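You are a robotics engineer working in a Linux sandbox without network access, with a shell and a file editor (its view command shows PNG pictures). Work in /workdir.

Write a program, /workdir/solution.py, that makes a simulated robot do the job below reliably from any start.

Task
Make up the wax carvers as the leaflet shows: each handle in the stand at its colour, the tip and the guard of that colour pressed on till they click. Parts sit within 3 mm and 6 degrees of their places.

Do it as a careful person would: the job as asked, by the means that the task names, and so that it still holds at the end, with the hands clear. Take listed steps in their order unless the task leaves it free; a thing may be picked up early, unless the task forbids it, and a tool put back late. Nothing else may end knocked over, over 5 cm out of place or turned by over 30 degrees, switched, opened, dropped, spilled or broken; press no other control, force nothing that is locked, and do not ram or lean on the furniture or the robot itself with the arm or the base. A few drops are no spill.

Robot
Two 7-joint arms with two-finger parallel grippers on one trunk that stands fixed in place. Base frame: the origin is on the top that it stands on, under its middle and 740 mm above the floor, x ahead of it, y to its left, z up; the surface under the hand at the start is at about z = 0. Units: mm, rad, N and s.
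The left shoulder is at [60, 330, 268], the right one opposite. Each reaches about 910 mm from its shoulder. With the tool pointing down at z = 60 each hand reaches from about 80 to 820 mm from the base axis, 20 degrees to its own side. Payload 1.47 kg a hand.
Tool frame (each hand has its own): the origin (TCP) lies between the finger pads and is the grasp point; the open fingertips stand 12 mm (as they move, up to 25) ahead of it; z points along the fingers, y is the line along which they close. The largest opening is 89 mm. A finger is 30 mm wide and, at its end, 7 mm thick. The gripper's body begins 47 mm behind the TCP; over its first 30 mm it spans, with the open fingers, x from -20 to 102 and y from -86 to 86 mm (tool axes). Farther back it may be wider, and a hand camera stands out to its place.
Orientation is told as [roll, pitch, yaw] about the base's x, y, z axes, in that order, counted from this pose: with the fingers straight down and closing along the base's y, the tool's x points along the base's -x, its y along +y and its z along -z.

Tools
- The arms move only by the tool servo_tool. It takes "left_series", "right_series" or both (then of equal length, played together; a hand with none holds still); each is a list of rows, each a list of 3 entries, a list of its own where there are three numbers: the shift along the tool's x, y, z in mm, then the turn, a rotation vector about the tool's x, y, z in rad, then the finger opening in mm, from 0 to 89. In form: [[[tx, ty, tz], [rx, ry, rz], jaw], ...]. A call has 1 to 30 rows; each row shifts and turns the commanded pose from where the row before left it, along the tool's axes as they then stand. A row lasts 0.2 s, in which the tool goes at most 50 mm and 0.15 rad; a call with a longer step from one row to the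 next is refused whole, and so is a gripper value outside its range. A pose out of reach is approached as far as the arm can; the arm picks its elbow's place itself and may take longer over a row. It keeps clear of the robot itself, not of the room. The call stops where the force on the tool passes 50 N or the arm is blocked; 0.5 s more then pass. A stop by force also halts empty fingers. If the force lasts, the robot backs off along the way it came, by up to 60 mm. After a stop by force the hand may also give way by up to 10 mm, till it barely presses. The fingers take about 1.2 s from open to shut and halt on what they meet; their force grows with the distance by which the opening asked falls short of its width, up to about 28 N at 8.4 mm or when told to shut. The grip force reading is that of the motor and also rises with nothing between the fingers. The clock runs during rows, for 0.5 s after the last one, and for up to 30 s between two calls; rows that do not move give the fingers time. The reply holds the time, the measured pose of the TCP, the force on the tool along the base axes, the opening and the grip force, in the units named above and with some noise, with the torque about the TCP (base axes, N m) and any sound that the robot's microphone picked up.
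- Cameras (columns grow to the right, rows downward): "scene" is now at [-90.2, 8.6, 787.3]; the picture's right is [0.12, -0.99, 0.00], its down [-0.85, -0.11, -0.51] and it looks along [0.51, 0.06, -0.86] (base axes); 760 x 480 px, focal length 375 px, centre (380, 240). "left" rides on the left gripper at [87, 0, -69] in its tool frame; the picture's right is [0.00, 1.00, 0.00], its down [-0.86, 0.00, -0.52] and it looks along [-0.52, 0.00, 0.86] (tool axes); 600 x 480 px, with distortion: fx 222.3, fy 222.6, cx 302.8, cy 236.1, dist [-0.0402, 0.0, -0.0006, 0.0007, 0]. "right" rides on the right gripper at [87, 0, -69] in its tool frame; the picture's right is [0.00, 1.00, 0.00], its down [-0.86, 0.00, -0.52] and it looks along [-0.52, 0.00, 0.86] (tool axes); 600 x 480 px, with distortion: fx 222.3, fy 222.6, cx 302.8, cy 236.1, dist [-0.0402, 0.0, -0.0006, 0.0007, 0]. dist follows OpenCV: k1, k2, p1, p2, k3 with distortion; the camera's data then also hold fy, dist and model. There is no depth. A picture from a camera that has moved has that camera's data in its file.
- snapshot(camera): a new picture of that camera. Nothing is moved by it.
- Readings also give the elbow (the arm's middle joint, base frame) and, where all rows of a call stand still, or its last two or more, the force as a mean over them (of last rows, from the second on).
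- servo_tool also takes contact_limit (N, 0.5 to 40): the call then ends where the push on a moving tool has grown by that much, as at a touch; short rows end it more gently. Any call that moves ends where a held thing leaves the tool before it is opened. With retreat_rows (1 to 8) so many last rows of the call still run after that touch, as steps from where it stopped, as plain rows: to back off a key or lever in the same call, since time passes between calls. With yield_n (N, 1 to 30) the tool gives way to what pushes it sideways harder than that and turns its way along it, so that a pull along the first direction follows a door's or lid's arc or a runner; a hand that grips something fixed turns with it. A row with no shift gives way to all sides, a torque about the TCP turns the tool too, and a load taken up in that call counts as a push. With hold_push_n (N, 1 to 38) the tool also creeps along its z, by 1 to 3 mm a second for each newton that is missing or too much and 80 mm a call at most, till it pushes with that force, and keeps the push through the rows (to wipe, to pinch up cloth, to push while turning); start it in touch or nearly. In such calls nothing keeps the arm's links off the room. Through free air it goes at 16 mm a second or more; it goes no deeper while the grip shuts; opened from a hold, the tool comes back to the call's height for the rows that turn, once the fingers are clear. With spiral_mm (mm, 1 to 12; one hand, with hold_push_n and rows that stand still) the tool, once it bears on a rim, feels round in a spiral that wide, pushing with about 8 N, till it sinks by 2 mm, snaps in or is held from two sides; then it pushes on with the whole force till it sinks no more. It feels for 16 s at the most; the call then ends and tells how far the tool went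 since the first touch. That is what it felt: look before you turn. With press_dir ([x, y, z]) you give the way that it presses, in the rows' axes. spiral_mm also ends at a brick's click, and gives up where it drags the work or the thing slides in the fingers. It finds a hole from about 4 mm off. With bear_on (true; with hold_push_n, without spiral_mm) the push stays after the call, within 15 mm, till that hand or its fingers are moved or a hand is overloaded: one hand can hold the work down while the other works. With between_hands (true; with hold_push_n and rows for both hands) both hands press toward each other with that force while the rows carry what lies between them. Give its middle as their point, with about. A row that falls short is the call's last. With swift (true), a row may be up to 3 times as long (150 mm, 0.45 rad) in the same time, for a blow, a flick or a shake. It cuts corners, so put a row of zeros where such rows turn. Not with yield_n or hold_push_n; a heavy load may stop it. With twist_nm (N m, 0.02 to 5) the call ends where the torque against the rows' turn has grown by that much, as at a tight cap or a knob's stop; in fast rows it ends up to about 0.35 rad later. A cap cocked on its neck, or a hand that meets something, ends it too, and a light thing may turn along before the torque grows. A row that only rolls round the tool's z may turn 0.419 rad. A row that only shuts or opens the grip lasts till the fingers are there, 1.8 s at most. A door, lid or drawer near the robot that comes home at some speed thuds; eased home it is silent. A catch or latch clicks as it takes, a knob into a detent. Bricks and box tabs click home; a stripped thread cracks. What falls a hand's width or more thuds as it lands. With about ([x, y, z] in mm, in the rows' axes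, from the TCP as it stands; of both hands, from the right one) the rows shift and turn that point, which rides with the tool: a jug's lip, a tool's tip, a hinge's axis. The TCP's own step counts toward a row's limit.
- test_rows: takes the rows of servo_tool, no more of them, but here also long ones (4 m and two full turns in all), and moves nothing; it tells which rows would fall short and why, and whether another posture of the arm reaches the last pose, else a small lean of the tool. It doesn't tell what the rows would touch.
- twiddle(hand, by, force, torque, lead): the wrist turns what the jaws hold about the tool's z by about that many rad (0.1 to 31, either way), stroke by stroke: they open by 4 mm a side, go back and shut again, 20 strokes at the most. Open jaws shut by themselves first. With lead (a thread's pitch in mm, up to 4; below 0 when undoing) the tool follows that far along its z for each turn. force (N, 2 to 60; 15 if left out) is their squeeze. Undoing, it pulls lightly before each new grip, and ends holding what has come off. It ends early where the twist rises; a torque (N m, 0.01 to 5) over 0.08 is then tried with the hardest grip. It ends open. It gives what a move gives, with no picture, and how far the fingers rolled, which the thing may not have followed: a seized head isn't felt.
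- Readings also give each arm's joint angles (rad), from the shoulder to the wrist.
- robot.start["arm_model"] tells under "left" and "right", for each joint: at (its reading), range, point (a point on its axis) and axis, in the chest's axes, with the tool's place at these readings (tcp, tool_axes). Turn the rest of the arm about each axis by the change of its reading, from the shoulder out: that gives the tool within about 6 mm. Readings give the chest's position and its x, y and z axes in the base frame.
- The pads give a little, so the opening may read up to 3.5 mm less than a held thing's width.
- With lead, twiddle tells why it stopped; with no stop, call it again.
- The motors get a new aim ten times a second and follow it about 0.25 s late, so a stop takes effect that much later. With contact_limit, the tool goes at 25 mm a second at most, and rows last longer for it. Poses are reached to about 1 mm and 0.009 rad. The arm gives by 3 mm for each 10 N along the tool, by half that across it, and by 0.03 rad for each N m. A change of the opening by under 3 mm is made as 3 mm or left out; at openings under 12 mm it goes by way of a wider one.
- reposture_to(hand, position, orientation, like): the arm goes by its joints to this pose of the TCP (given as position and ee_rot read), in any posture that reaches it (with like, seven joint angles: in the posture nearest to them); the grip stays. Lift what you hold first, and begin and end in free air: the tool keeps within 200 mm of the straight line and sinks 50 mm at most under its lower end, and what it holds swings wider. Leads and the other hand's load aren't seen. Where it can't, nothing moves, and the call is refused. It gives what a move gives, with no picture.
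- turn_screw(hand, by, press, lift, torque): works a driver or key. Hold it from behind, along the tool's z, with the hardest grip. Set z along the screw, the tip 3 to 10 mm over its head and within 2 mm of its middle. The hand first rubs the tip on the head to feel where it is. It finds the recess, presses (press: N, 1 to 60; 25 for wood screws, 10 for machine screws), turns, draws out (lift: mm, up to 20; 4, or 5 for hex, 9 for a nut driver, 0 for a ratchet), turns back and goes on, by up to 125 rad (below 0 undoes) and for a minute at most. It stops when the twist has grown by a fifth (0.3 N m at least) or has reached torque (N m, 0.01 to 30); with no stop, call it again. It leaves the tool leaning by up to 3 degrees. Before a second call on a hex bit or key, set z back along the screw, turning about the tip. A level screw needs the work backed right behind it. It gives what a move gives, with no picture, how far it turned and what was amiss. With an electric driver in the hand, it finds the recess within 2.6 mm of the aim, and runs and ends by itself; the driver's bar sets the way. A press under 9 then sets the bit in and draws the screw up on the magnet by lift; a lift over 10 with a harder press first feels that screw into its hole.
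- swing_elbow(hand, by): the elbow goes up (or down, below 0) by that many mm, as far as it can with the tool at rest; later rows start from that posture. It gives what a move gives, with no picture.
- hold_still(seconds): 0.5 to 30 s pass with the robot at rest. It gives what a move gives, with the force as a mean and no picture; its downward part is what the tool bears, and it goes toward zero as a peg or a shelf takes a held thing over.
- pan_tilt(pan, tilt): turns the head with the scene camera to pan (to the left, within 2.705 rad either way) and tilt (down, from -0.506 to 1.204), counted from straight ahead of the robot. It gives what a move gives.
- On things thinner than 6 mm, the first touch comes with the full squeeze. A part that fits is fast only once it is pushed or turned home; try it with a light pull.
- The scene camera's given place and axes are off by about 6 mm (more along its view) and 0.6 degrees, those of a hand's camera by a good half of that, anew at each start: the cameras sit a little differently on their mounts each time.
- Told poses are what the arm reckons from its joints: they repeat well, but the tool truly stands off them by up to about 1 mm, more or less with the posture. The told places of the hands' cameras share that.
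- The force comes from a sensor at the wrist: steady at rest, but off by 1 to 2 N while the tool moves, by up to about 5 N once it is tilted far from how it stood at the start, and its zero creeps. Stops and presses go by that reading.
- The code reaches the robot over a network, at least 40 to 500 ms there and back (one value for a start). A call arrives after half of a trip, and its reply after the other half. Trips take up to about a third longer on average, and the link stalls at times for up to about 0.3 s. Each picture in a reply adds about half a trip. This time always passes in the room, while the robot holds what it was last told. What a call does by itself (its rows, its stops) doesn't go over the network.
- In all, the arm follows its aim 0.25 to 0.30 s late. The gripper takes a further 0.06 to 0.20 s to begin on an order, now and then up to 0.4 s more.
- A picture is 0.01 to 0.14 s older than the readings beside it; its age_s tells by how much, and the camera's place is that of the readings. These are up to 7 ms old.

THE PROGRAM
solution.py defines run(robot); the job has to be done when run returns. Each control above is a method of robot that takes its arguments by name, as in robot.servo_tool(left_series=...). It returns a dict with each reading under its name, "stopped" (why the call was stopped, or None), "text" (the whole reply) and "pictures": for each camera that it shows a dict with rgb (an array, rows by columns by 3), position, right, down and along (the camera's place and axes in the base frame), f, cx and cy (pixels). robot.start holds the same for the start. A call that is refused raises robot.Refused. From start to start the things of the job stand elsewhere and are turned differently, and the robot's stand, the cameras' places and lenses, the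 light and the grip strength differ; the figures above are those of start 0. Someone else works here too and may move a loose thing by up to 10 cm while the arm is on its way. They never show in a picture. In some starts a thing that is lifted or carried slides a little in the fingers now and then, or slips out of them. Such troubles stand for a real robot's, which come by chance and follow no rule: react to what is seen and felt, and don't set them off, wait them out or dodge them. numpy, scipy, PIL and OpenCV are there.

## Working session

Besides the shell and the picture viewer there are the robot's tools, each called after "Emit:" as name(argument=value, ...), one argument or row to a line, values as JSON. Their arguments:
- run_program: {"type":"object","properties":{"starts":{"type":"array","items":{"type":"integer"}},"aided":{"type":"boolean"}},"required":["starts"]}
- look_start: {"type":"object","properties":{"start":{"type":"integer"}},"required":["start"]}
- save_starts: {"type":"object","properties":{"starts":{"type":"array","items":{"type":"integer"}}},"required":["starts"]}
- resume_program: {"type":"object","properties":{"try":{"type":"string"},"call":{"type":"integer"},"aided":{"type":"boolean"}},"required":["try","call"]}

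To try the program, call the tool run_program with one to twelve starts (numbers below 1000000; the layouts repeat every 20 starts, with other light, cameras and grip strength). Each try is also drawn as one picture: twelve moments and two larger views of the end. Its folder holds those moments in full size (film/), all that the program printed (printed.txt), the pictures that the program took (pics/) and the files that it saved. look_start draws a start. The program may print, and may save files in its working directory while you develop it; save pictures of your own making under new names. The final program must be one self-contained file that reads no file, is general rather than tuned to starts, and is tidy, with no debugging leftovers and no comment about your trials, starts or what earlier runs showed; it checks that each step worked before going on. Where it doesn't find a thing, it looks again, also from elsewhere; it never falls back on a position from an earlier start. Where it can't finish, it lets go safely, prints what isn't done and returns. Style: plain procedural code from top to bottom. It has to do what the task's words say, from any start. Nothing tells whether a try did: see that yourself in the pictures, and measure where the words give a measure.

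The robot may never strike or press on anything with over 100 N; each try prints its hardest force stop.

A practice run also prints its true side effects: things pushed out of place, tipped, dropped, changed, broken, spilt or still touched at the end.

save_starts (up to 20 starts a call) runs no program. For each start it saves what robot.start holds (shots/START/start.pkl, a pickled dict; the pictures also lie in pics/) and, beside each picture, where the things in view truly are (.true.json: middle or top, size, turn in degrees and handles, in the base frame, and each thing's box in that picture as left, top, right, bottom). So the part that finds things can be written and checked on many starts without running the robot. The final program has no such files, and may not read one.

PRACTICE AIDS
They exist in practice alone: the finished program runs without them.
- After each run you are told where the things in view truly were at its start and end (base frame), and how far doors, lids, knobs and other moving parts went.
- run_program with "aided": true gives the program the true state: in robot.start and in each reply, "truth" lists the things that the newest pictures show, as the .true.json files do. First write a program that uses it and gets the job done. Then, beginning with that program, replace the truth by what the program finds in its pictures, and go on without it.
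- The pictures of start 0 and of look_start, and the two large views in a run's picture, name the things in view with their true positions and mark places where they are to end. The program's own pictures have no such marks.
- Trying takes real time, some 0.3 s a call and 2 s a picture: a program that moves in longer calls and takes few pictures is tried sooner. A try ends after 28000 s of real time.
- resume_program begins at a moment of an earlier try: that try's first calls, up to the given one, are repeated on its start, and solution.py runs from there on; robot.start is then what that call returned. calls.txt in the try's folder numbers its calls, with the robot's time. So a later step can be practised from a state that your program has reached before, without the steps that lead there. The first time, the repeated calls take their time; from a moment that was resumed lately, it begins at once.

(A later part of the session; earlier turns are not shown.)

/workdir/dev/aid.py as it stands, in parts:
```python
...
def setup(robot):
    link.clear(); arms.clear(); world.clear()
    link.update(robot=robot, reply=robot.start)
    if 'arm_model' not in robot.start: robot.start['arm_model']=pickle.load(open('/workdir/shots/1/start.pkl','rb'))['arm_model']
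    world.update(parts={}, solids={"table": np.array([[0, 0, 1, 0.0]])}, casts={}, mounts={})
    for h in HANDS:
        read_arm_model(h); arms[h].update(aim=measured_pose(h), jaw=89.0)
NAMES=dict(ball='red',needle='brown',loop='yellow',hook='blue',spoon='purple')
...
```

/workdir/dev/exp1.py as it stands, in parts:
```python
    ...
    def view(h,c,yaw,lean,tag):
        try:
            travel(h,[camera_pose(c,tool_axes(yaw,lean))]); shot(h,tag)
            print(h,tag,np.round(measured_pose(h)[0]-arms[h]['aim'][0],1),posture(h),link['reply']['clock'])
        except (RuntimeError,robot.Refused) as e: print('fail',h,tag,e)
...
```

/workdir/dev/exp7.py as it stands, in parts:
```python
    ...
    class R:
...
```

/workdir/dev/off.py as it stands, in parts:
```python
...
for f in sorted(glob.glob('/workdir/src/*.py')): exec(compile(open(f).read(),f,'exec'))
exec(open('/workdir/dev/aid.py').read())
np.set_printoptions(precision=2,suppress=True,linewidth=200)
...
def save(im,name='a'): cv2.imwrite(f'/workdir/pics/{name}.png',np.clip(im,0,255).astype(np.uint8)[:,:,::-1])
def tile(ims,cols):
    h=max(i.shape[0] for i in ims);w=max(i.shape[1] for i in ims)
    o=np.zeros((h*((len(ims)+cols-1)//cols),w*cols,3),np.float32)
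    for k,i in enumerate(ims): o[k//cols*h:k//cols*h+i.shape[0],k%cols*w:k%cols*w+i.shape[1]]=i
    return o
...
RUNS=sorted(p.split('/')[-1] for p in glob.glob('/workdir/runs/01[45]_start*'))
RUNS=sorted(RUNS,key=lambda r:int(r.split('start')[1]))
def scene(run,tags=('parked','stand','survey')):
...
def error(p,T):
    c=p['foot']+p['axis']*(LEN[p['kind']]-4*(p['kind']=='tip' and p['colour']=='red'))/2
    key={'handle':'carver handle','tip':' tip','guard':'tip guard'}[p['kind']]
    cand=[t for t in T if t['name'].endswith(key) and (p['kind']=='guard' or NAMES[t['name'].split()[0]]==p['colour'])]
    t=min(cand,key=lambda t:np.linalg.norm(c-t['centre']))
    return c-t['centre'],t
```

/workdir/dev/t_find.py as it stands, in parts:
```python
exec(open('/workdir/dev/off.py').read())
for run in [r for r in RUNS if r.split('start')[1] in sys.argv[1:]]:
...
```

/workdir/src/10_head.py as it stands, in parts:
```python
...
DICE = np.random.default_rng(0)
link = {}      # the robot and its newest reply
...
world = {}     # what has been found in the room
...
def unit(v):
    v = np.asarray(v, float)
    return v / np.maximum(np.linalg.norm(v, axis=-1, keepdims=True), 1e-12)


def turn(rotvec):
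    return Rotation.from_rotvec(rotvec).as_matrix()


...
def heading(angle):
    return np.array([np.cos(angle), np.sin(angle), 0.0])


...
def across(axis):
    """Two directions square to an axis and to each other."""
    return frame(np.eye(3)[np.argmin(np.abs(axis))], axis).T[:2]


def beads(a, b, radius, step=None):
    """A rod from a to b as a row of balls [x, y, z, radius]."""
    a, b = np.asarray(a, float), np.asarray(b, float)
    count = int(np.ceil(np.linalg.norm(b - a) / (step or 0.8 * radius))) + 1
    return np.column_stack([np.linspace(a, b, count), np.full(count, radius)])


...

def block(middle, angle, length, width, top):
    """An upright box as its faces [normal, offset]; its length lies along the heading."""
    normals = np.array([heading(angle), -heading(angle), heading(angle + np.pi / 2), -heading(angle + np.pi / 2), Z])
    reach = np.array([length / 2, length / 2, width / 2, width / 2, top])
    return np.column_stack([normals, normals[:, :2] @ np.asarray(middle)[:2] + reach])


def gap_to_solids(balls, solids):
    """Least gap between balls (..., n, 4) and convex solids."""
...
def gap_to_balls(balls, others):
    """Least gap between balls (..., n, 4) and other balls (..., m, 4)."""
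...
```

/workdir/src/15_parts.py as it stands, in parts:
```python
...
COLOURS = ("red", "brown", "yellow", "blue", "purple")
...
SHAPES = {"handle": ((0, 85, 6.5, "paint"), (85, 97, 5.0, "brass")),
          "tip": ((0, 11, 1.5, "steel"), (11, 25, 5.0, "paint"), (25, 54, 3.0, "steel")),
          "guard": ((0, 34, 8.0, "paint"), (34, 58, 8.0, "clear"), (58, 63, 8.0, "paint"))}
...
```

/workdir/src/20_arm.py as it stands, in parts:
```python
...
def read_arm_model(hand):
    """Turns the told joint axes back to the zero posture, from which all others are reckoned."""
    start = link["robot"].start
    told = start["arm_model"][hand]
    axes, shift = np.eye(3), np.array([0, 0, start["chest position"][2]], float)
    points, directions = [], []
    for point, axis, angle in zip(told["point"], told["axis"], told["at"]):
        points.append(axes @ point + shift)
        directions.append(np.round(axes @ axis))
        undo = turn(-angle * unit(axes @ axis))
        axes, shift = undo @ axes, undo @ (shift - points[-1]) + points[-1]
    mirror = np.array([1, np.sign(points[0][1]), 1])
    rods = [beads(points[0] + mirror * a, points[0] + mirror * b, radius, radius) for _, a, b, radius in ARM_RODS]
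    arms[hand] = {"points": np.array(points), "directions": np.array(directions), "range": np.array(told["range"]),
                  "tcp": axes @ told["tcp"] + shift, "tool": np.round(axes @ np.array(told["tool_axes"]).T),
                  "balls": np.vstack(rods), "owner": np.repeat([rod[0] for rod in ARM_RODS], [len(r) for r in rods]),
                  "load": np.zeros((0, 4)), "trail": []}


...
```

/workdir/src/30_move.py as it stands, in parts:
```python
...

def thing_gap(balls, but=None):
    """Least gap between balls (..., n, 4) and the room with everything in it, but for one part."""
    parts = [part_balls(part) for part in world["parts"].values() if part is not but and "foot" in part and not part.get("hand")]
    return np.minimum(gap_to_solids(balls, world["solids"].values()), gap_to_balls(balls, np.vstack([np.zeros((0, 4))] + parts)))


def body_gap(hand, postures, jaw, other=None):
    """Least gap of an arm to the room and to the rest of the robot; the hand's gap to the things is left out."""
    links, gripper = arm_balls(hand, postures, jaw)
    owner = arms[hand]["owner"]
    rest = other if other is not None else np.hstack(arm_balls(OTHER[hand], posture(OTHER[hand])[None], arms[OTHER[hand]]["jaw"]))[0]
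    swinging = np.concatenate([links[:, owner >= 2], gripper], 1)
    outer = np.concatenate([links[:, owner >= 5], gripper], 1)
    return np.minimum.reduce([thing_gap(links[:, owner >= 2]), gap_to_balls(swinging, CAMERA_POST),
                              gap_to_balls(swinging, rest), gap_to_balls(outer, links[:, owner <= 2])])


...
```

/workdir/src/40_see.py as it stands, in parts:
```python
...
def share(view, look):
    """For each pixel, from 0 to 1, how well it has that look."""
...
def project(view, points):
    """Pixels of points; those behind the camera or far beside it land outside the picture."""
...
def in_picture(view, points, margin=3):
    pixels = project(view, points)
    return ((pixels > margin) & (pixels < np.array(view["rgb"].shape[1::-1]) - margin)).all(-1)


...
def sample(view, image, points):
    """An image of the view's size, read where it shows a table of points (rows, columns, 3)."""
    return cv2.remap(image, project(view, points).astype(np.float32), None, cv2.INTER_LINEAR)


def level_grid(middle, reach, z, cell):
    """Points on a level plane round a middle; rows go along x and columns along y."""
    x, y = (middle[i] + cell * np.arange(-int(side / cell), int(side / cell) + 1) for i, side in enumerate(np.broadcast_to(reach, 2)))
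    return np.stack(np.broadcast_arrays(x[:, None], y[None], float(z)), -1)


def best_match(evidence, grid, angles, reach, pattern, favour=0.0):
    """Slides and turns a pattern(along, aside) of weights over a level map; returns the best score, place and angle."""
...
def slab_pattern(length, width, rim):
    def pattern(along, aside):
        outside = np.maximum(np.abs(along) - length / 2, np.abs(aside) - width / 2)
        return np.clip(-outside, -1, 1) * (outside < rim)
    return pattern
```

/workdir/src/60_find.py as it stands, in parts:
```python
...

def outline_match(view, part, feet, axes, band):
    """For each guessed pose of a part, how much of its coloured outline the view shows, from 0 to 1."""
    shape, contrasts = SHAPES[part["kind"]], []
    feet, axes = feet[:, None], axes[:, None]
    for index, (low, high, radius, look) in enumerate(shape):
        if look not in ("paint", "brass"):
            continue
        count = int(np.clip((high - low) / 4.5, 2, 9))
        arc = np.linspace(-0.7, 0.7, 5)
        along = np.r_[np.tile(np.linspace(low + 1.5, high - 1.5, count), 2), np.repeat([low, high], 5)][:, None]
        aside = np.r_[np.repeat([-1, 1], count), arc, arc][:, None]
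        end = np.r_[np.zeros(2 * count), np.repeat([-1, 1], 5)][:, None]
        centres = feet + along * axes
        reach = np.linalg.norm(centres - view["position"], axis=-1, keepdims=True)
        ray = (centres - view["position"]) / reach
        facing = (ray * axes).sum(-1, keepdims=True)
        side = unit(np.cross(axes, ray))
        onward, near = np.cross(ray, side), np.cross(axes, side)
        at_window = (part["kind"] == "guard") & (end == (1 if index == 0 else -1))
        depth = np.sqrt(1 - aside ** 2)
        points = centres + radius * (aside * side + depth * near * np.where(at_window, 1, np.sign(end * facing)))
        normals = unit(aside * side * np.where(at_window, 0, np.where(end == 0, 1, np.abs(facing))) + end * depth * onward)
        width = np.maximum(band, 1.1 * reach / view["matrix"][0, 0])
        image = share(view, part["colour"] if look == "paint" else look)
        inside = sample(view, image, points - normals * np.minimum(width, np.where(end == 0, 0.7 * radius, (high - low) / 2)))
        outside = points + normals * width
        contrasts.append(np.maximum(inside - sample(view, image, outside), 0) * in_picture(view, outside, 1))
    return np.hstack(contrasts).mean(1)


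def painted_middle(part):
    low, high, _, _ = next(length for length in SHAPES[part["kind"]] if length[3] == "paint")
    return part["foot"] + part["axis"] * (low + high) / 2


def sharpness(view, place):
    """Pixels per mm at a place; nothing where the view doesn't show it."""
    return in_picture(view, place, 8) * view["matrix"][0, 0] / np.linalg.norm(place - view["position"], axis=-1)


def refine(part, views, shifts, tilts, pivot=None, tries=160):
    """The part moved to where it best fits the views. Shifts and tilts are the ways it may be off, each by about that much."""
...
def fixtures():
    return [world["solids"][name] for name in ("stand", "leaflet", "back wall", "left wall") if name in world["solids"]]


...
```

View /workdir/pics/a.png

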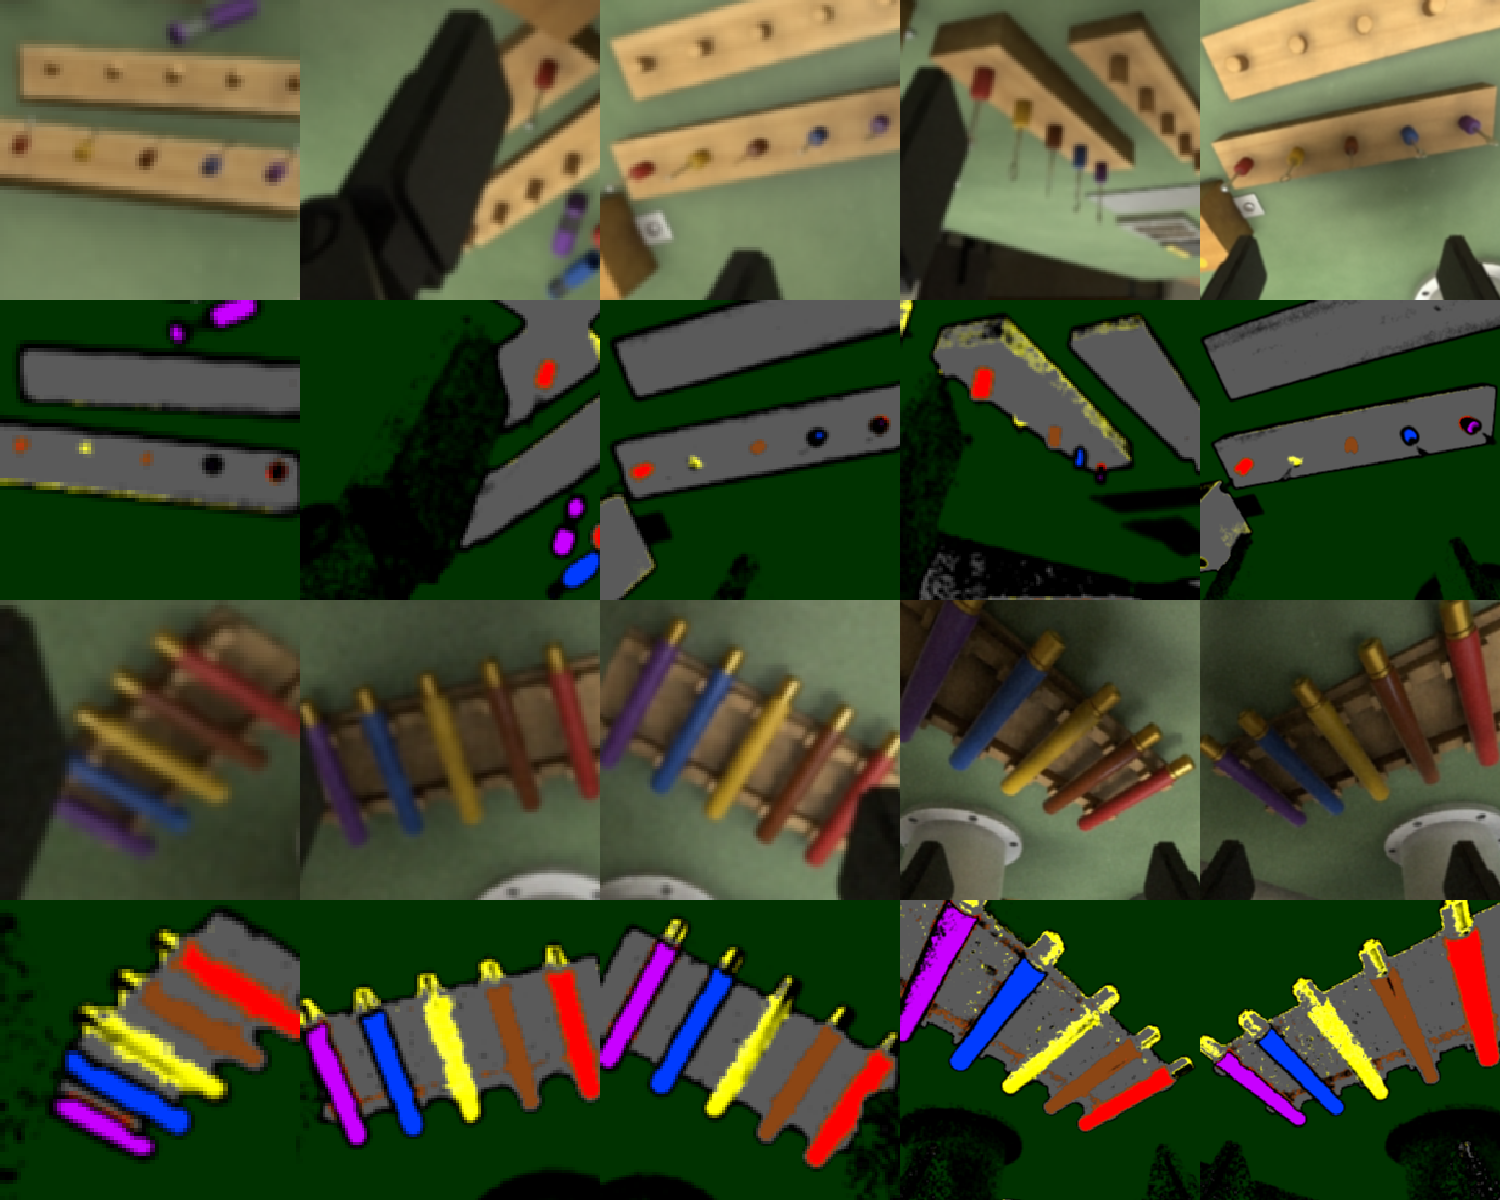

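```bash
cd /workdir && python3 - <<'E'
p='src/60_find.py'; s=open(p).read()
a=s.index('def outline_match'); b=s.index('def painted_middle')
s=s[:a]+'''def edge_match(view, look, points, normals, depth, band):
    """How clearly the view shows the edge of something of that look at each point, from 0 to 1. Normals point out of it."""
    width = np.maximum(band, OPT.get('px',1.0) * np.linalg.norm(points - view["position"], axis=-1, keepdims=True) / view["matrix"][0, 0])
    inner, core, outer = (project(view, points + normals * step).astype(np.float32) for step in (-np.minimum(width, depth), -depth, width))
    colours = [cv2.remap(view["rgb"], pixels, None, cv2.INTER_LINEAR) for pixels in (inner, outer)]
    step = np.abs(colours[0] - colours[1]).sum(-1) / ((colours[0] + colours[1]).sum(-1) + 40)
    match = step / (step + OPT.get('half',0.08)) * (colours[1][..., 0] > 0)
    if look == "steel":
        return match
    own = [cv2.remap(share(view, look), pixels, None, cv2.INTER_LINEAR) for pixels in (inner, core, outer)]
    return match * np.maximum(np.maximum(own[0], own[1]) - OPT.get('out',1)*own[2], 0)


def outline_match(view, part, feet, axes, band):
    """For each guessed pose of a part, how much of its coloured outline the view shows, from 0 to 1."""
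    shape, matches = SHAPES[part["kind"]], []
    feet, axes = feet[:, None], axes[:, None]
    for index, (low, high, radius, look) in enumerate(shape):
        if look not in ("paint", "brass"):
            continue
        count = int(np.clip((high - low) / 4.5, 2, 9))
        arc = np.linspace(-0.7, 0.7, 5)
        along = np.r_[np.tile(np.linspace(low + 1.5, high - 1.5, count), 2), np.repeat([low, high], 5)][:, None]
        aside = np.r_[np.repeat([-1, 1], count), arc, arc][:, None]
        end = np.r_[np.zeros(2 * count), np.repeat([-1, 1], 5)][:, None]
        centres = feet + along * axes
        ray = unit(centres - view["position"])
        facing = (ray * axes).sum(-1, keepdims=True)
        side = unit(np.cross(axes, ray))
        onward, near = np.cross(ray, side), np.cross(axes, side)
        at_window = (part["kind"] == "guard") & (end == (1 if index == 0 else -1))
        bulge = np.sqrt(1 - aside ** 2)
        points = centres + radius * (aside * side + bulge * near * np.where(at_window, 1, np.sign(end * facing)))
        normals = unit(aside * side * np.where(at_window, 0, np.where(end == 0, 1, np.abs(facing))) + end * bulge * onward)
        depth = np.where(end == 0, 0.7 * radius, min(0.7 * radius, (high - low) / 2))
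        matches.append(edge_match(view, part["colour"] if look == "paint" else look, points, normals, depth, band))
    return np.hstack(matches).mean(1)


'''+s[b:]
s=s.replace('def edge_match','OPT={}\ndef edge_match',1)
open(p,'w').write(s)
E
cat > dev/t_acc.py <<'E'
exec(open('/workdir/dev/off.py').read())
cases=[]
for run in RUNS[::2]:
    D,V,T=scene(run,('close',))
    for i in range(0,len(V)-1,2):
        vs=V[i:i+2]
        for t in T:
            k='handle' if t['name'].endswith('carver handle') else 'guard' if t['name']=='tip guard' else 'tip' if t['name'].endswith(' tip') else None
            c=np.array(t['centre'],float)
            if k is None or min(sharpness(v,c) for v in vs)<1.15 or max(np.abs(project(v,c)-[300,190]).max() for v in vs)>90: continue
            if k=='tip': G=[dict(kind=k,colour=NAMES[t['name'].split()[0]],foot=np.r_[c[:2],9],axis=Z)]
            elif k=='handle': a=heading(np.radians(t['yaw']+90)); G=[dict(kind=k,colour=NAMES[t['name'].split()[0]],foot=c-48.5*a,axis=a)]
            else:
                if c[2]>9: continue
                G=[dict(kind=k,colour=col,foot=c-31.5*heading(a),axis=heading(a)) for col in COLOURS for a in np.arange(0,6.28,0.04)]
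                sc=[]
                for col in COLOURS:
                    g=[x for x in G if x['colour']==col]; sc+=list(sum(outline_match(v,g[0],np.array([x['foot'] for x in g]),np.array([x['axis'] for x in g]),2) for v in vs))
                G=[G[int(np.argmax(sc))]]
            cases.append((G[0],vs,T))
    if len(cases)>75: break
print(len(cases))
for o in eval(sys.argv[1]):
    OPT.clear(); OPT.update(o); R={k:[] for k in SHAPES}; t0=time.time()
    for g,vs,T in cases:
        g2=dict(g,foot=g['foot']+DICE.normal(0,1.5,3))
        f=refine(g2,vs,3*np.eye(3),(0.02 if g['kind']=='tip' else 0.06)*across(g['axis'])); e,t=error(f,T)
        R[g['kind']].append([*e,np.linalg.norm(e[:2]),np.degrees(np.arccos(min(1,f['axis']@g['axis']))),f['match'],COLOURS.index(g['colour'])])
    print(o,round(time.time()-t0,1))
    for k,r in R.items():
        r=np.array(r); print('  ',k,len(r),'bias',r[:,:3].mean(0),'sd',r[:,:3].std(0),'max xy %.1f z %.1f'%(r[:,3].max(),np.abs(r[:,2]).max()),'ang',np.percentile(r[:,4],[50,100]),'match',np.percentile(r[:,5],[0,10,50]))
E
python3 dev/t_acc.py "[{},dict(half=0.2),dict(half=0.2,out=0.5),dict(half=0.2,px=1.5),dict(half=0.2,px=0.7,out=.5),dict(half=0.001)]"
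```

```text
76
{} 5.1
   handle 30 bias [-0.01  0.2  -0.96] sd [0.67 0.64 0.5 ] max xy 1.8 z 2.3 ang [2.23 5.81] match [0.45 0.48 0.55]
   tip 29 bias [-0.28 -0.01 -1.43] sd [0.62 0.46 1.18] max xy 2.0 z 3.7 ang [1.27 2.67] match [0.26 0.29 0.66]
   guard 17 bias [-0.22  0.12 -0.26] sd [0.54 0.54 0.44] max xy 1.5 z 1.3 ang [1.52 2.93] match [0.58 0.6  0.65]
{'half': 0.2} 3.2
   handle 30 bias [-0.16  0.24 -0.97] sd [0.69 0.6  0.62] max xy 1.8 z 2.7 ang [2.22 5.72] match [0.31 0.33 0.38]
   tip 29 bias [-0.31 -0.03 -0.89] sd [0.65 0.43 0.97] max xy 2.1 z 2.6 ang [0.91 1.7 ] match [0.15 0.17 0.48]
   guard 17 bias [-0.23  0.07 -0.33] sd [0.54 0.51 0.46] max xy 1.5 z 1.3 ang [1.25 2.72] match [0.4  0.43 0.47]
{'half': 0.2, 'out': 0.5} 3.2
   handle 30 bias [-0.06  0.2  -1.13] sd [0.76 0.53 0.48] max xy 1.8 z 1.9 ang [1.94 5.8 ] match [0.32 0.35 0.39]
   tip 29 bias [-0.31 -0.04 -1.  ] sd [0.64 0.41 1.05] max xy 2.1 z 3.3 ang [0.91 1.68] match [0.15 0.17 0.48]
   guard 17 bias [-0.21  0.06 -0.29] sd [0.52 0.51 0.51] max xy 1.3 z 1.4 ang [1.08 2.44] match [0.4  0.43 0.48]
{'half': 0.2, 'px': 1.5} 3.2
   handle 30 bias [-0.29  0.15 -1.13] sd [0.75 0.59 0.52] max xy 1.9 z 2.4 ang [2.26 5.75] match [0.32 0.34 0.39]
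   tip 29 bias [-0.31 -0.   -1.43] sd [0.69 0.44 1.17] max xy 2.5 z 3.6 ang [0.93 2.01] match [0.16 0.17 0.5 ]
   guard 17 bias [-0.15  0.06 -0.15] sd [0.55 0.53 0.46] max xy 1.4 z 1.2 ang [1.27 2.91] match [0.4  0.43 0.47]
{'half': 0.2, 'px': 0.7, 'out': 0.5} 3.2
   handle 30 bias [-0.02  0.2  -1.07] sd [0.78 0.56 0.49] max xy 1.9 z 2.1 ang [1.85 5.66] match [0.32 0.34 0.39]
   tip 29 bias [-0.3   0.02 -0.74] sd [0.64 0.44 1.11] max xy 2.2 z 3.2 ang [0.75 1.75] match [0.15 0.17 0.44]
   guard 17 bias [-0.25  0.05 -0.31] sd [0.52 0.51 0.45] max xy 1.4 z 1.3 ang [1.27 2.33] match [0.4  0.43 0.48]
{'half': 0.001} 3.2
   handle 30 bias [-0.33  0.08  0.14] sd [0.97 0.82 0.65] max xy 3.1 z 1.4 ang [1.55 4.58] match [0.7  0.74 0.85]
   tip 29 bias [-0.21  0.02 -1.51] sd [0.89 0.9  1.47] max xy 2.8 z 5.2 ang [0.89 3.17] match [0.47 0.54 0.87]
   guard 17 bias [-0.26  0.02  0.12] sd [0.62 0.59 0.75] max xy 1.6 z 1.7 ang [2.17 4.07] match [0.76 0.83 0.9 ]
```

```bash
cd /workdir && cat > /tmp/a.py <<'E'
exec(open('/workdir/dev/off.py').read())
ims=[]
for run in ('015_start31','015_start33'):
    D,V,T=scene(run,('stand','survey','close'))
    r=[t for t in T if t['name']=='handle rest'][0]; print(r)
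    c=np.array(r['centre'],float); a=heading(np.radians(r['yaw'])); b=np.cross(Z,a)
    vs=sorted(V,key=lambda v:-sharpness(v,c))[:2]
    for v in vs:
        u=project(v,c); im=cv2.resize(cv2.getRectSubPix(v['rgb'],(300,220),(float(u[0]),float(u[1]))),None,fx=2.5,fy=2.5,interpolation=cv2.INTER_CUBIC)*1.3
        P=lambda p: tuple(((project(v,p)-u+[149.5,109.5]+.5)*2.5).astype(int).tolist())
        for z,w,col in ((0,35,(255,255,255)),(22,25,(0,255,255))):
            q=[np.r_[c[:2],z]+i*95*a+j*w*b for i,j in ((1,1),(1,-1),(-1,-1),(-1,1))]
            for p in q: cv2.circle(im,P(p),3,col,-1)
        ims.append(im)
save(tile(ims,2))
E
python3 /tmp/a.py
```

```text
{'name': 'handle rest', 'centre': [372.0, 299.0, 11.0], 'size': [190.0, 70.0, 22.0], 'yaw': -95.0, 'tilt': 0, 'foot_top_z': [0.0, 23.0]}
{'name': 'handle rest', 'centre': [390.0, 283.0, 11.0], 'size': [190.0, 70.0, 22.0], 'yaw': -119.0, 'tilt': 0, 'foot_top_z': [0.0, 23.0]}
```

View /workdir/pics/a.png

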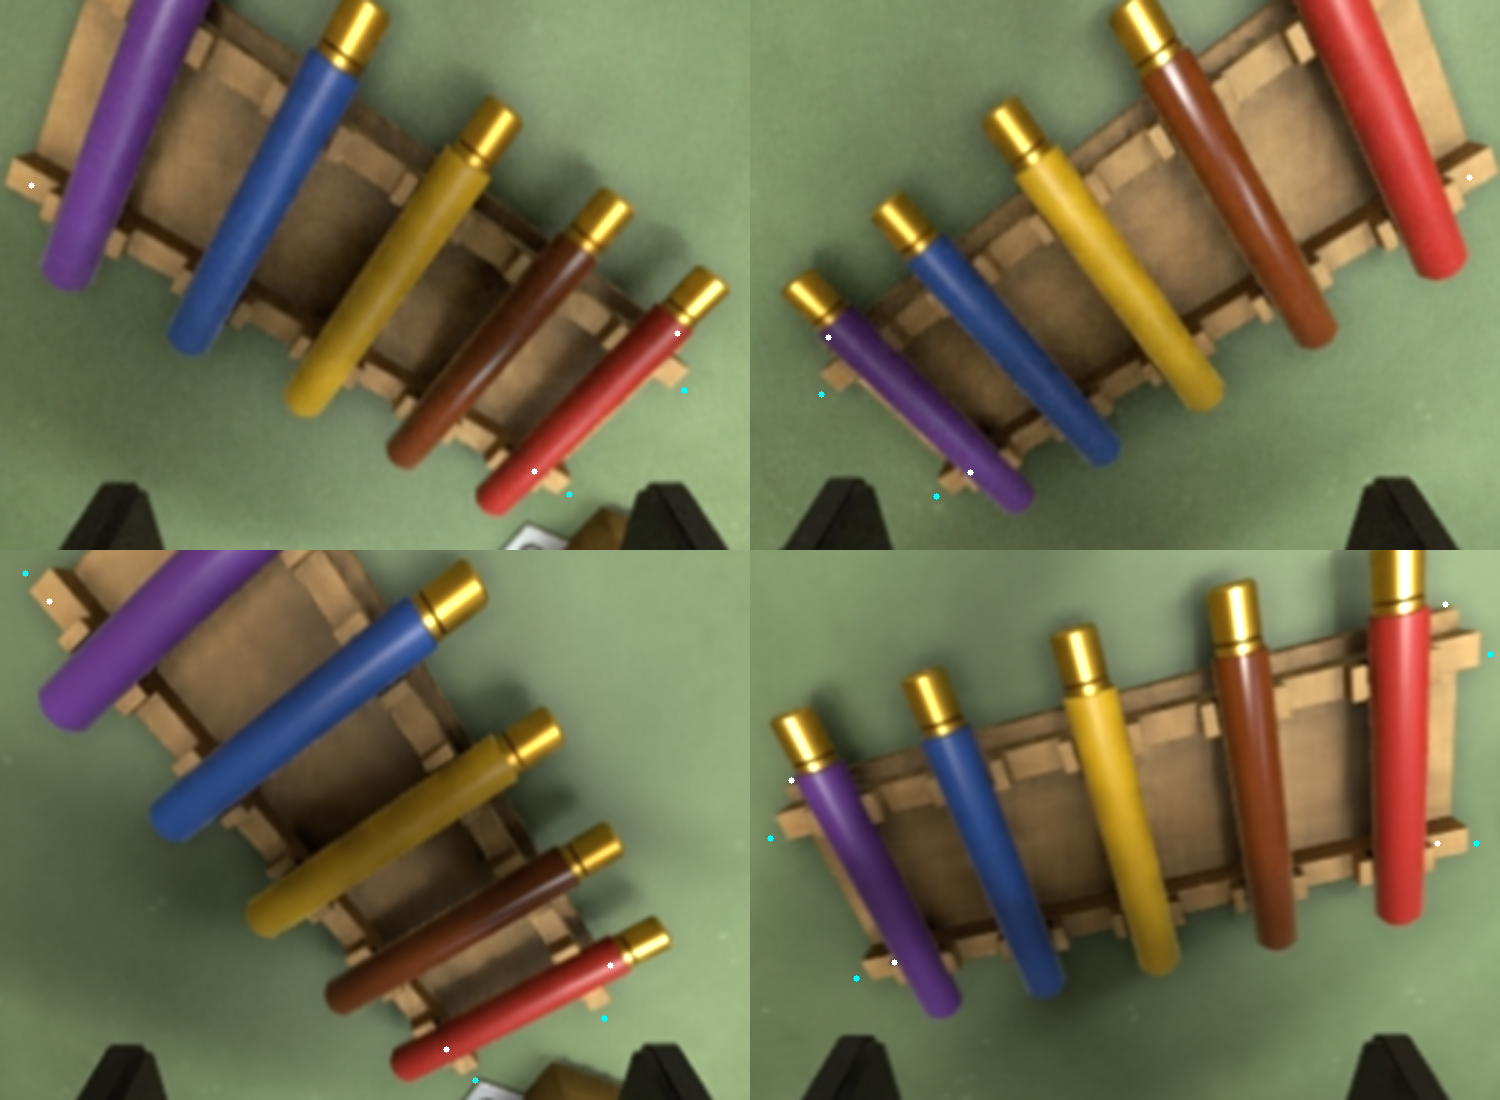

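```bash
cd /workdir && cat > src/15_parts.py <<'E'


# ---------------------------------------------------------------- the parts

COLOURS = ("red", "brown", "yellow", "blue", "purple")
# Each part as round lengths (from, to, radius, look), counted along its axis from its foot.
SHAPES = {"handle": ((0, 85, 6.5, "paint"), (85, 97, 5.0, "brass")),
          "tip": ((0, 11, 1.5, "steel"), (11, 25, 5.0, "paint"), (25, 54, 3.0, "stem")),
          "guard": ((0, 34, 8.0, "paint"), (34, 58, 8.0, "clear"), (58, 63, 8.0, "paint"))}
BOARDS = {"tip block": (200, 40, 20), "guard board": (200, 40, 12), "handle rest": (190, 70, 7)}   # length, width, height
STAND_TOP, HOLE_PITCH, DOT_OFFSET = 44.0, 48.0, 18.0
LEAFLET_WIDTH, LEAFLET_HEIGHT, LEAFLET_LEAN = 420.0, 270.0, np.radians(24)


def part_balls(part):
    rods = []
    for low, high, radius, _ in SHAPES[part["kind"]]:
        inset = 0.6 * min(radius, (high - low) / 2)
        rods.append(beads(part["foot"] + (low + inset) * part["axis"], part["foot"] + (high - inset) * part["axis"], radius, max(radius, 4)))
    return np.vstack(rods)


def painted_length(part):
    return next(length[:3] for length in SHAPES[part["kind"]] if length[3] == "paint")


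def middle_of(thing):
    """The middle of a part's main painted length, or of a board's underside."""
    return thing["foot"] + thing["axis"] * (0 if thing["kind"] in BOARDS else np.mean(painted_length(thing)[:2]))


def board_solids(board):
    """A board with its ribs or pegs; a board's axis lies along its length."""
    angle, aside = np.arctan2(board["axis"][1], board["axis"][0]), np.cross(Z, board["axis"])
    solids = [block(board["foot"], angle, *BOARDS[board["kind"]])]
    if board["kind"] == "handle rest":
        solids += [block(board["foot"] + side * aside, angle, 190, 8, 22) for side in (-25, 25)]
    if board["kind"] == "guard board":
        solids += [block(board["foot"] + along * board["axis"], angle, 9, 9, 28) for along in range(-80, 81, 40)]
    return solids


def solids():
    return list(world["solids"].values()) + [solid for board in world["boards"].values() for solid in board_solids(board)]


def resting_parts(but=None):
    """The parts whose places are known and that no hand holds."""
    return [part for part in world["parts"].values() if part is not but and "foot" in part and "hand" not in part]
E
python3 - <<'E'
p='/workdir/src/30_move.py'; s=open(p).read()
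a=s.index('def thing_gap'); b=s.index('def body_gap')
s=s[:a]+'''def thing_gap(balls, but=None):
    """Least gap between balls (..., n, 4) and the room with everything in it, but for one part."""
    return np.minimum(gap_to_solids(balls, solids()), gap_to_balls(balls, np.vstack([NO_BALLS, *map(part_balls, resting_parts(but))])))


'''+s[b:]
open(p,'w').write(s)
p='/workdir/src/10_head.py'; s=open(p).read()
s=s.replace('DICE = ','NO_BALLS = np.zeros((0, 4))\nDICE = ')
s=s.replace('''def block(''','''def dots(points):
    """Each point as a set of one ball without size."""
    return np.insert(np.asarray(points, float), 3, 0, -1)[..., None, :]


def block(''').replace("def dots(","def specks(")
open(p,'w').write(s)
p='/workdir/src/20_arm.py'; s=open(p).read()
s=s.replace('"load": np.zeros((0, 4))','"load": NO_BALLS')
open(p,'w').write(s)
p='/workdir/dev/aid.py'; s=open(p).read()
s=s.replace("world.update(parts={},","world.update(parts={}, boards={},")
open(p,'w').write(s)
p='/workdir/src/60_find.py'; s=open(p).read()
s=s.replace("OPT={}\n","").replace("OPT.get('px',1.0) * ","").replace("OPT.get('half',0.08)","0.1").replace("OPT.get('out',1)*","")
s=s.replace('''def outline_match(view, part, feet, axes, band):
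    """For each guessed pose of a part, how much of its coloured outline the view shows, from 0 to 1."""
''','''def board_match(view, board, feet, axes, band):
    """For each guessed pose of a board, how much of its outline the view shows."""
    length, width, top = BOARDS[board["kind"]]
    feet, axes = feet[:, None], axes[:, None]
    long, short = np.linspace(-0.46, 0.46, 14) * length, np.linspace(-0.35, 0.35, 5) * width
    along = np.r_[long, long, np.repeat([-length / 2, length / 2], 5)][:, None]
    aside = np.r_[np.repeat([-width / 2, width / 2], 14), short, short][:, None]
    normals = np.fix(along * 2 / length) * axes + np.fix(aside * 2 / width) * np.cross(Z, axes)
    points = feet + along * axes + aside * np.cross(Z, axes)
    points[..., 2] = top * (((points - view["position"]) * normals).sum(-1) > 0)
    return edge_match(view, "wood", points, normals, 5.0, band).mean(1)


def outline_match(view, part, feet, axes, band):
    """For each guessed pose of a part, how much of its coloured outline the view shows, from 0 to 1."""
    if part["kind"] in BOARDS:
        return board_match(view, part, feet, axes, band)
''')
a=s.index('def painted_middle')
s=s[:a]+'''def sharpness(view, place):
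    """Pixels per mm at a place; nothing where the view doesn't show it."""
    return in_picture(view, place, 8) * view["matrix"][0, 0] / np.linalg.norm(place - view["position"], axis=-1)


def sharpest(views, place, count=5):
    return sorted(views, key=lambda view: -sharpness(view, place))[:count]


def refine(thing, views, shifts, tilts, pivot=None, tries=160):
    """The thing moved to where it best fits the views. Shifts and tilts are the ways it may be off, each by about that much."""
    pivot = middle_of(thing) if pivot is None else pivot
    ways = np.array([[*shift, 0, 0, 0] for shift in shifts] + [[0, 0, 0, *tilt] for tilt in tilts])
    weights = np.array([sharpness(view, middle_of(thing)) for view in views]) + 1e-6
    mean, spread, band = np.zeros(len(ways)), np.eye(len(ways)), np.linalg.norm(shifts, axis=1).max() * 0.7

    def posed(amounts):
        turns = turn(amounts @ ways[:, 3:])
        return pivot + amounts @ ways[:, :3] + turns @ (thing["foot"] - pivot), turns @ thing["axis"]
    for _ in range(10):
        amounts = DICE.multivariate_normal(mean, spread, tries)
        scores = weights @ [outline_match(view, thing, *posed(amounts), band) for view in views] / weights.sum()
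        best = amounts[np.argsort(0.003 * (amounts ** 2).sum(1) - scores)[:tries // 8]]
        spread = 0.3 * spread + 0.7 * (best - mean).T @ (best - mean) / len(best)
        mean, band = best.mean(0), band * 0.72
    feet, axes = posed(mean[None])
    matches = np.array([outline_match(view, thing, feet, axes, 1.5)[0] for view in views])
    return dict(thing, foot=feet[0], axis=axes[0], match=np.sort(matches)[-max(2, len(views) - 2):].mean(), matches=matches)


def fixtures():
    return [faces for name, faces in world["solids"].items() if name in ("stand", "leaflet", "back wall", "left wall")]


def find_boards(views, kinds, middle, reach):
    """Looks for the loose wooden boards within reach of a place; the clearest is taken first."""
    grid = level_grid(middle, reach, 12, 3)
    weights = [sharpness(view, grid) for view in views]
    evidence = sum(weight * sample(view, share(view, "wood") - share(view, "table"), grid) for view, weight in zip(views, weights)) / (sum(weights) + 0.1)
    kinds = list(kinds)
    while kinds:
        taken = fixtures() + [board_solids(board)[0] for kind, board in world["boards"].items() if kind not in kinds]
        free = np.where(gap_to_solids(specks(grid * [1, 1, 0]), taken) > 6, evidence, -0.5)
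        fits = []
        for kind in kinds:
            _, place, angle = best_match(free, grid, np.radians(np.arange(0, 180, 4)), 120, slab_pattern(*BOARDS[kind][:2], 12))
            fits.append(refine({"kind": kind, "foot": place * [1, 1, 0], "axis": heading(angle)}, sharpest(views, place, 6), [5 * X, 5 * Y], [0.04 * Z]))
        best = max(fits, key=lambda fit: fit["match"])
        link["dbg"]=link.get("dbg",[])+[[round(f["match"],2) for f in fits]]
        if best["match"] < 0.15:
            break
        world["boards"][best["kind"]] = best
        kinds.remove(best["kind"])


def colour_spots(views, colours, middle, reach):
    """For each colour, the places near the table at which several views agree on it, the clearest first."""
    grid = np.array([level_grid(middle, reach, z, 3) for z in (7, 18, 28, STAND_TOP + 7)])
    total, votes, voters = 0.3, dict.fromkeys(colours, 0), dict.fromkeys(colours, 0)
    for view in views:
        pixels, weight = project(view, grid).astype(np.float32), sharpness(view, grid) ** 2
        total = total + weight
        for colour in colours:
            seen = np.array([cv2.remap(share(view, colour), level, None, cv2.INTER_LINEAR) for level in pixels])
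            votes[colour], voters[colour] = votes[colour] + weight * seen, voters[colour] + (seen > 0.3)
    free, found = gap_to_solids(specks(grid), fixtures()) > 2, {}
    for colour in colours:
        clear = ndimage.uniform_filter(votes[colour] / total * (voters[colour] >= 2) * free, (1, 2, 2))
        peaks = (clear == ndimage.maximum_filter(clear, (7, 5, 5))) & (clear > 0.08)
        found[colour] = grid[peaks][np.argsort(-clear[peaks])]
    return found


def settle(part, views):
    """Fits a part anew as lying level or standing upright, if that is nearly how it is."""
    if abs(part["axis"][2]) < 0.11 or (part["kind"] == "tip" and abs(part["axis"][2]) < 0.5):
        axis, tilts = unit(part["axis"] * [1, 1, 0]), [0.06 * Z]
    elif part["axis"][2] > (0.5 if part["kind"] == "tip" else 0.97):
        axis, tilts = Z, []
    else:
        return part
    return refine(dict(part, foot=middle_of(part) - np.mean(painted_length(part)[:2]) * axis, axis=axis), views, 2 * np.eye(3), tilts, tries=96)


def search(part, views, places):
    """The best fit of a loose part at one of these spots of its colour, or None."""
    others = np.vstack([NO_BALLS] + [part_balls(other) for other in resting_parts(part) if other["colour"] == part["colour"]])
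    low, high, _ = painted_length(part)
    axes = np.array([heading(angle) for angle in np.arange(0, 2 * np.pi, np.pi / 16)] + [Z])
    steps = np.linspace(low + 4, high - 4, int((high - low) / 5))
    axes, steps = np.repeat(axes, len(steps), 0), np.tile(steps, len(axes))[:, None]
    guesses = []
    for place in places[gap_to_balls(specks(places), others) > 4][:12]:
        near, feet = sharpest(views, place), place - steps * axes
        scores = np.sort([outline_match(view, part, feet, axes, 4) for view in near], axis=0)[-3:].mean(0) * (feet[:, 2] > -4)
        for chosen in (axes[:, 2] > 0.5, axes[:, 2] < 0.5, axes @ axes[scores.argmax()] < -0.5):
            best = np.argmax(scores * chosen)
            guesses.append((scores[best] * chosen[best], near, dict(part, foot=feet[best], axis=axes[best])))
    fits = [settle(refine(guess, near, 4 * np.eye(3), 0.12 * across(guess["axis"]), tries=96), near)
            for _, near, guess in sorted(guesses, key=lambda guess: -guess[0])[:6]]
    fits = [fit for fit in fits if gap_to_balls(specks(middle_of(fit)), others) > 1 and is_borne(fit)]
    link["dbg"] = fits
    return max(fits, key=lambda fit: fit["match"], default=None)


def is_borne(part):
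    """Whether a part rests on something, neither sunk into the furniture nor afloat."""
    balls = part_balls(part)
    return gap_to_solids(specks(middle_of(part)), fixtures() + [world["solids"]["table"]]) > 2 and thing_gap(balls, world["parts"][part["kind"], part["colour"]]) < 10
E
cat > dev/t_find.py <<'E'
exec(open('/workdir/dev/off.py').read())
import os; os.makedirs('/workdir/dev/worlds',exist_ok=True)
for run in [r for r in RUNS if r.split('start')[1] in sys.argv[1:]]:
    D,V,T=scene(run,('parked','stand','survey','close')); t0=time.time()
    link['dbg']=[]; find_boards([v for v in V if v['tag']!='close'],BOARDS,(300,0),(330,600))
    out=[]
    for k,b in world['boards'].items():
        t=[t for t in T if t['name']==k][0]; out.append(f"{k} {b['match']:.2f} e{np.linalg.norm(b['foot'][:2]-t['centre'][:2]):.1f} a{(np.degrees(np.arctan2(b['axis'][1],b['axis'][0]))-t['yaw']+90)%180-90:.1f}")
    print(run[-2:],' | '.join(out),str(link['dbg']).replace('np.float32','').replace('np.float64',''))
    S=colour_spots(V,COLOURS,(300,0),(330,600))
    for k in ('handle','guard','tip'):
        out=[]
        for c in COLOURS:
            p=world['parts'][k,c]; f=search(p,V,S[c]); fits=link['dbg']
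            if f is None: out.append(f'{c}: none'); continue
            p.update(f); e,t=error(p,T)
            other=[g['match'] for g in fits if np.linalg.norm(g['foot']-f['foot'])>12]
            out.append(f"{f['match']:.2f}/{max(other,default=0):.2f} e{np.linalg.norm(e):.1f}"+(f" z{f['axis'][2]:.2f}" if 0.01<abs(f['axis'][2])<.99 or (k=='tip')!=(f['axis'][2]>.5) else '')+(" FLIP" if k=='handle' and f['axis'][0]<0 else ''))
        print('   ',k,' | '.join(out))
    pickle.dump(dict(world=world,T=T),open(f'/workdir/dev/worlds/{run[-2:]}.pkl','wb'))
print('   time',round(time.time()-t0,1))
E
(OMP_NUM_THREADS=1 python3 dev/t_find.py 20 21 22 23 > /tmp/o1 &  OMP_NUM_THREADS=1 python3 dev/t_find.py 24 25 26 27 > /tmp/o2; wait); cat /tmp/o1 /tmp/o2
```

```text
  File "<stdin>", line 48
    s=s[:a]+'''def sharpness(view, place):
            ^
SyntaxError: unterminated triple-quoted string literal (detected at line 156)
Traceback (most recent call last):
  File "/workdir/dev/t_find.py", line 5, in <module>
    link['dbg']=[]; find_boards([v for v in V if v['tag']!='close'],BOARDS,(300,0),(330,600))
                    ^^^^^^^^^^^
NameError: name 'find_boards' is not defined
Traceback (most recent call last):
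  File "/workdir/dev/t_find.py", line 5, in <module>
    link['dbg']=[]; find_boards([v for v in V if v['tag']!='close'],BOARDS,(300,0),(330,600))
                    ^^^^^^^^^^^
NameError: name 'find_boards' is not defined
```

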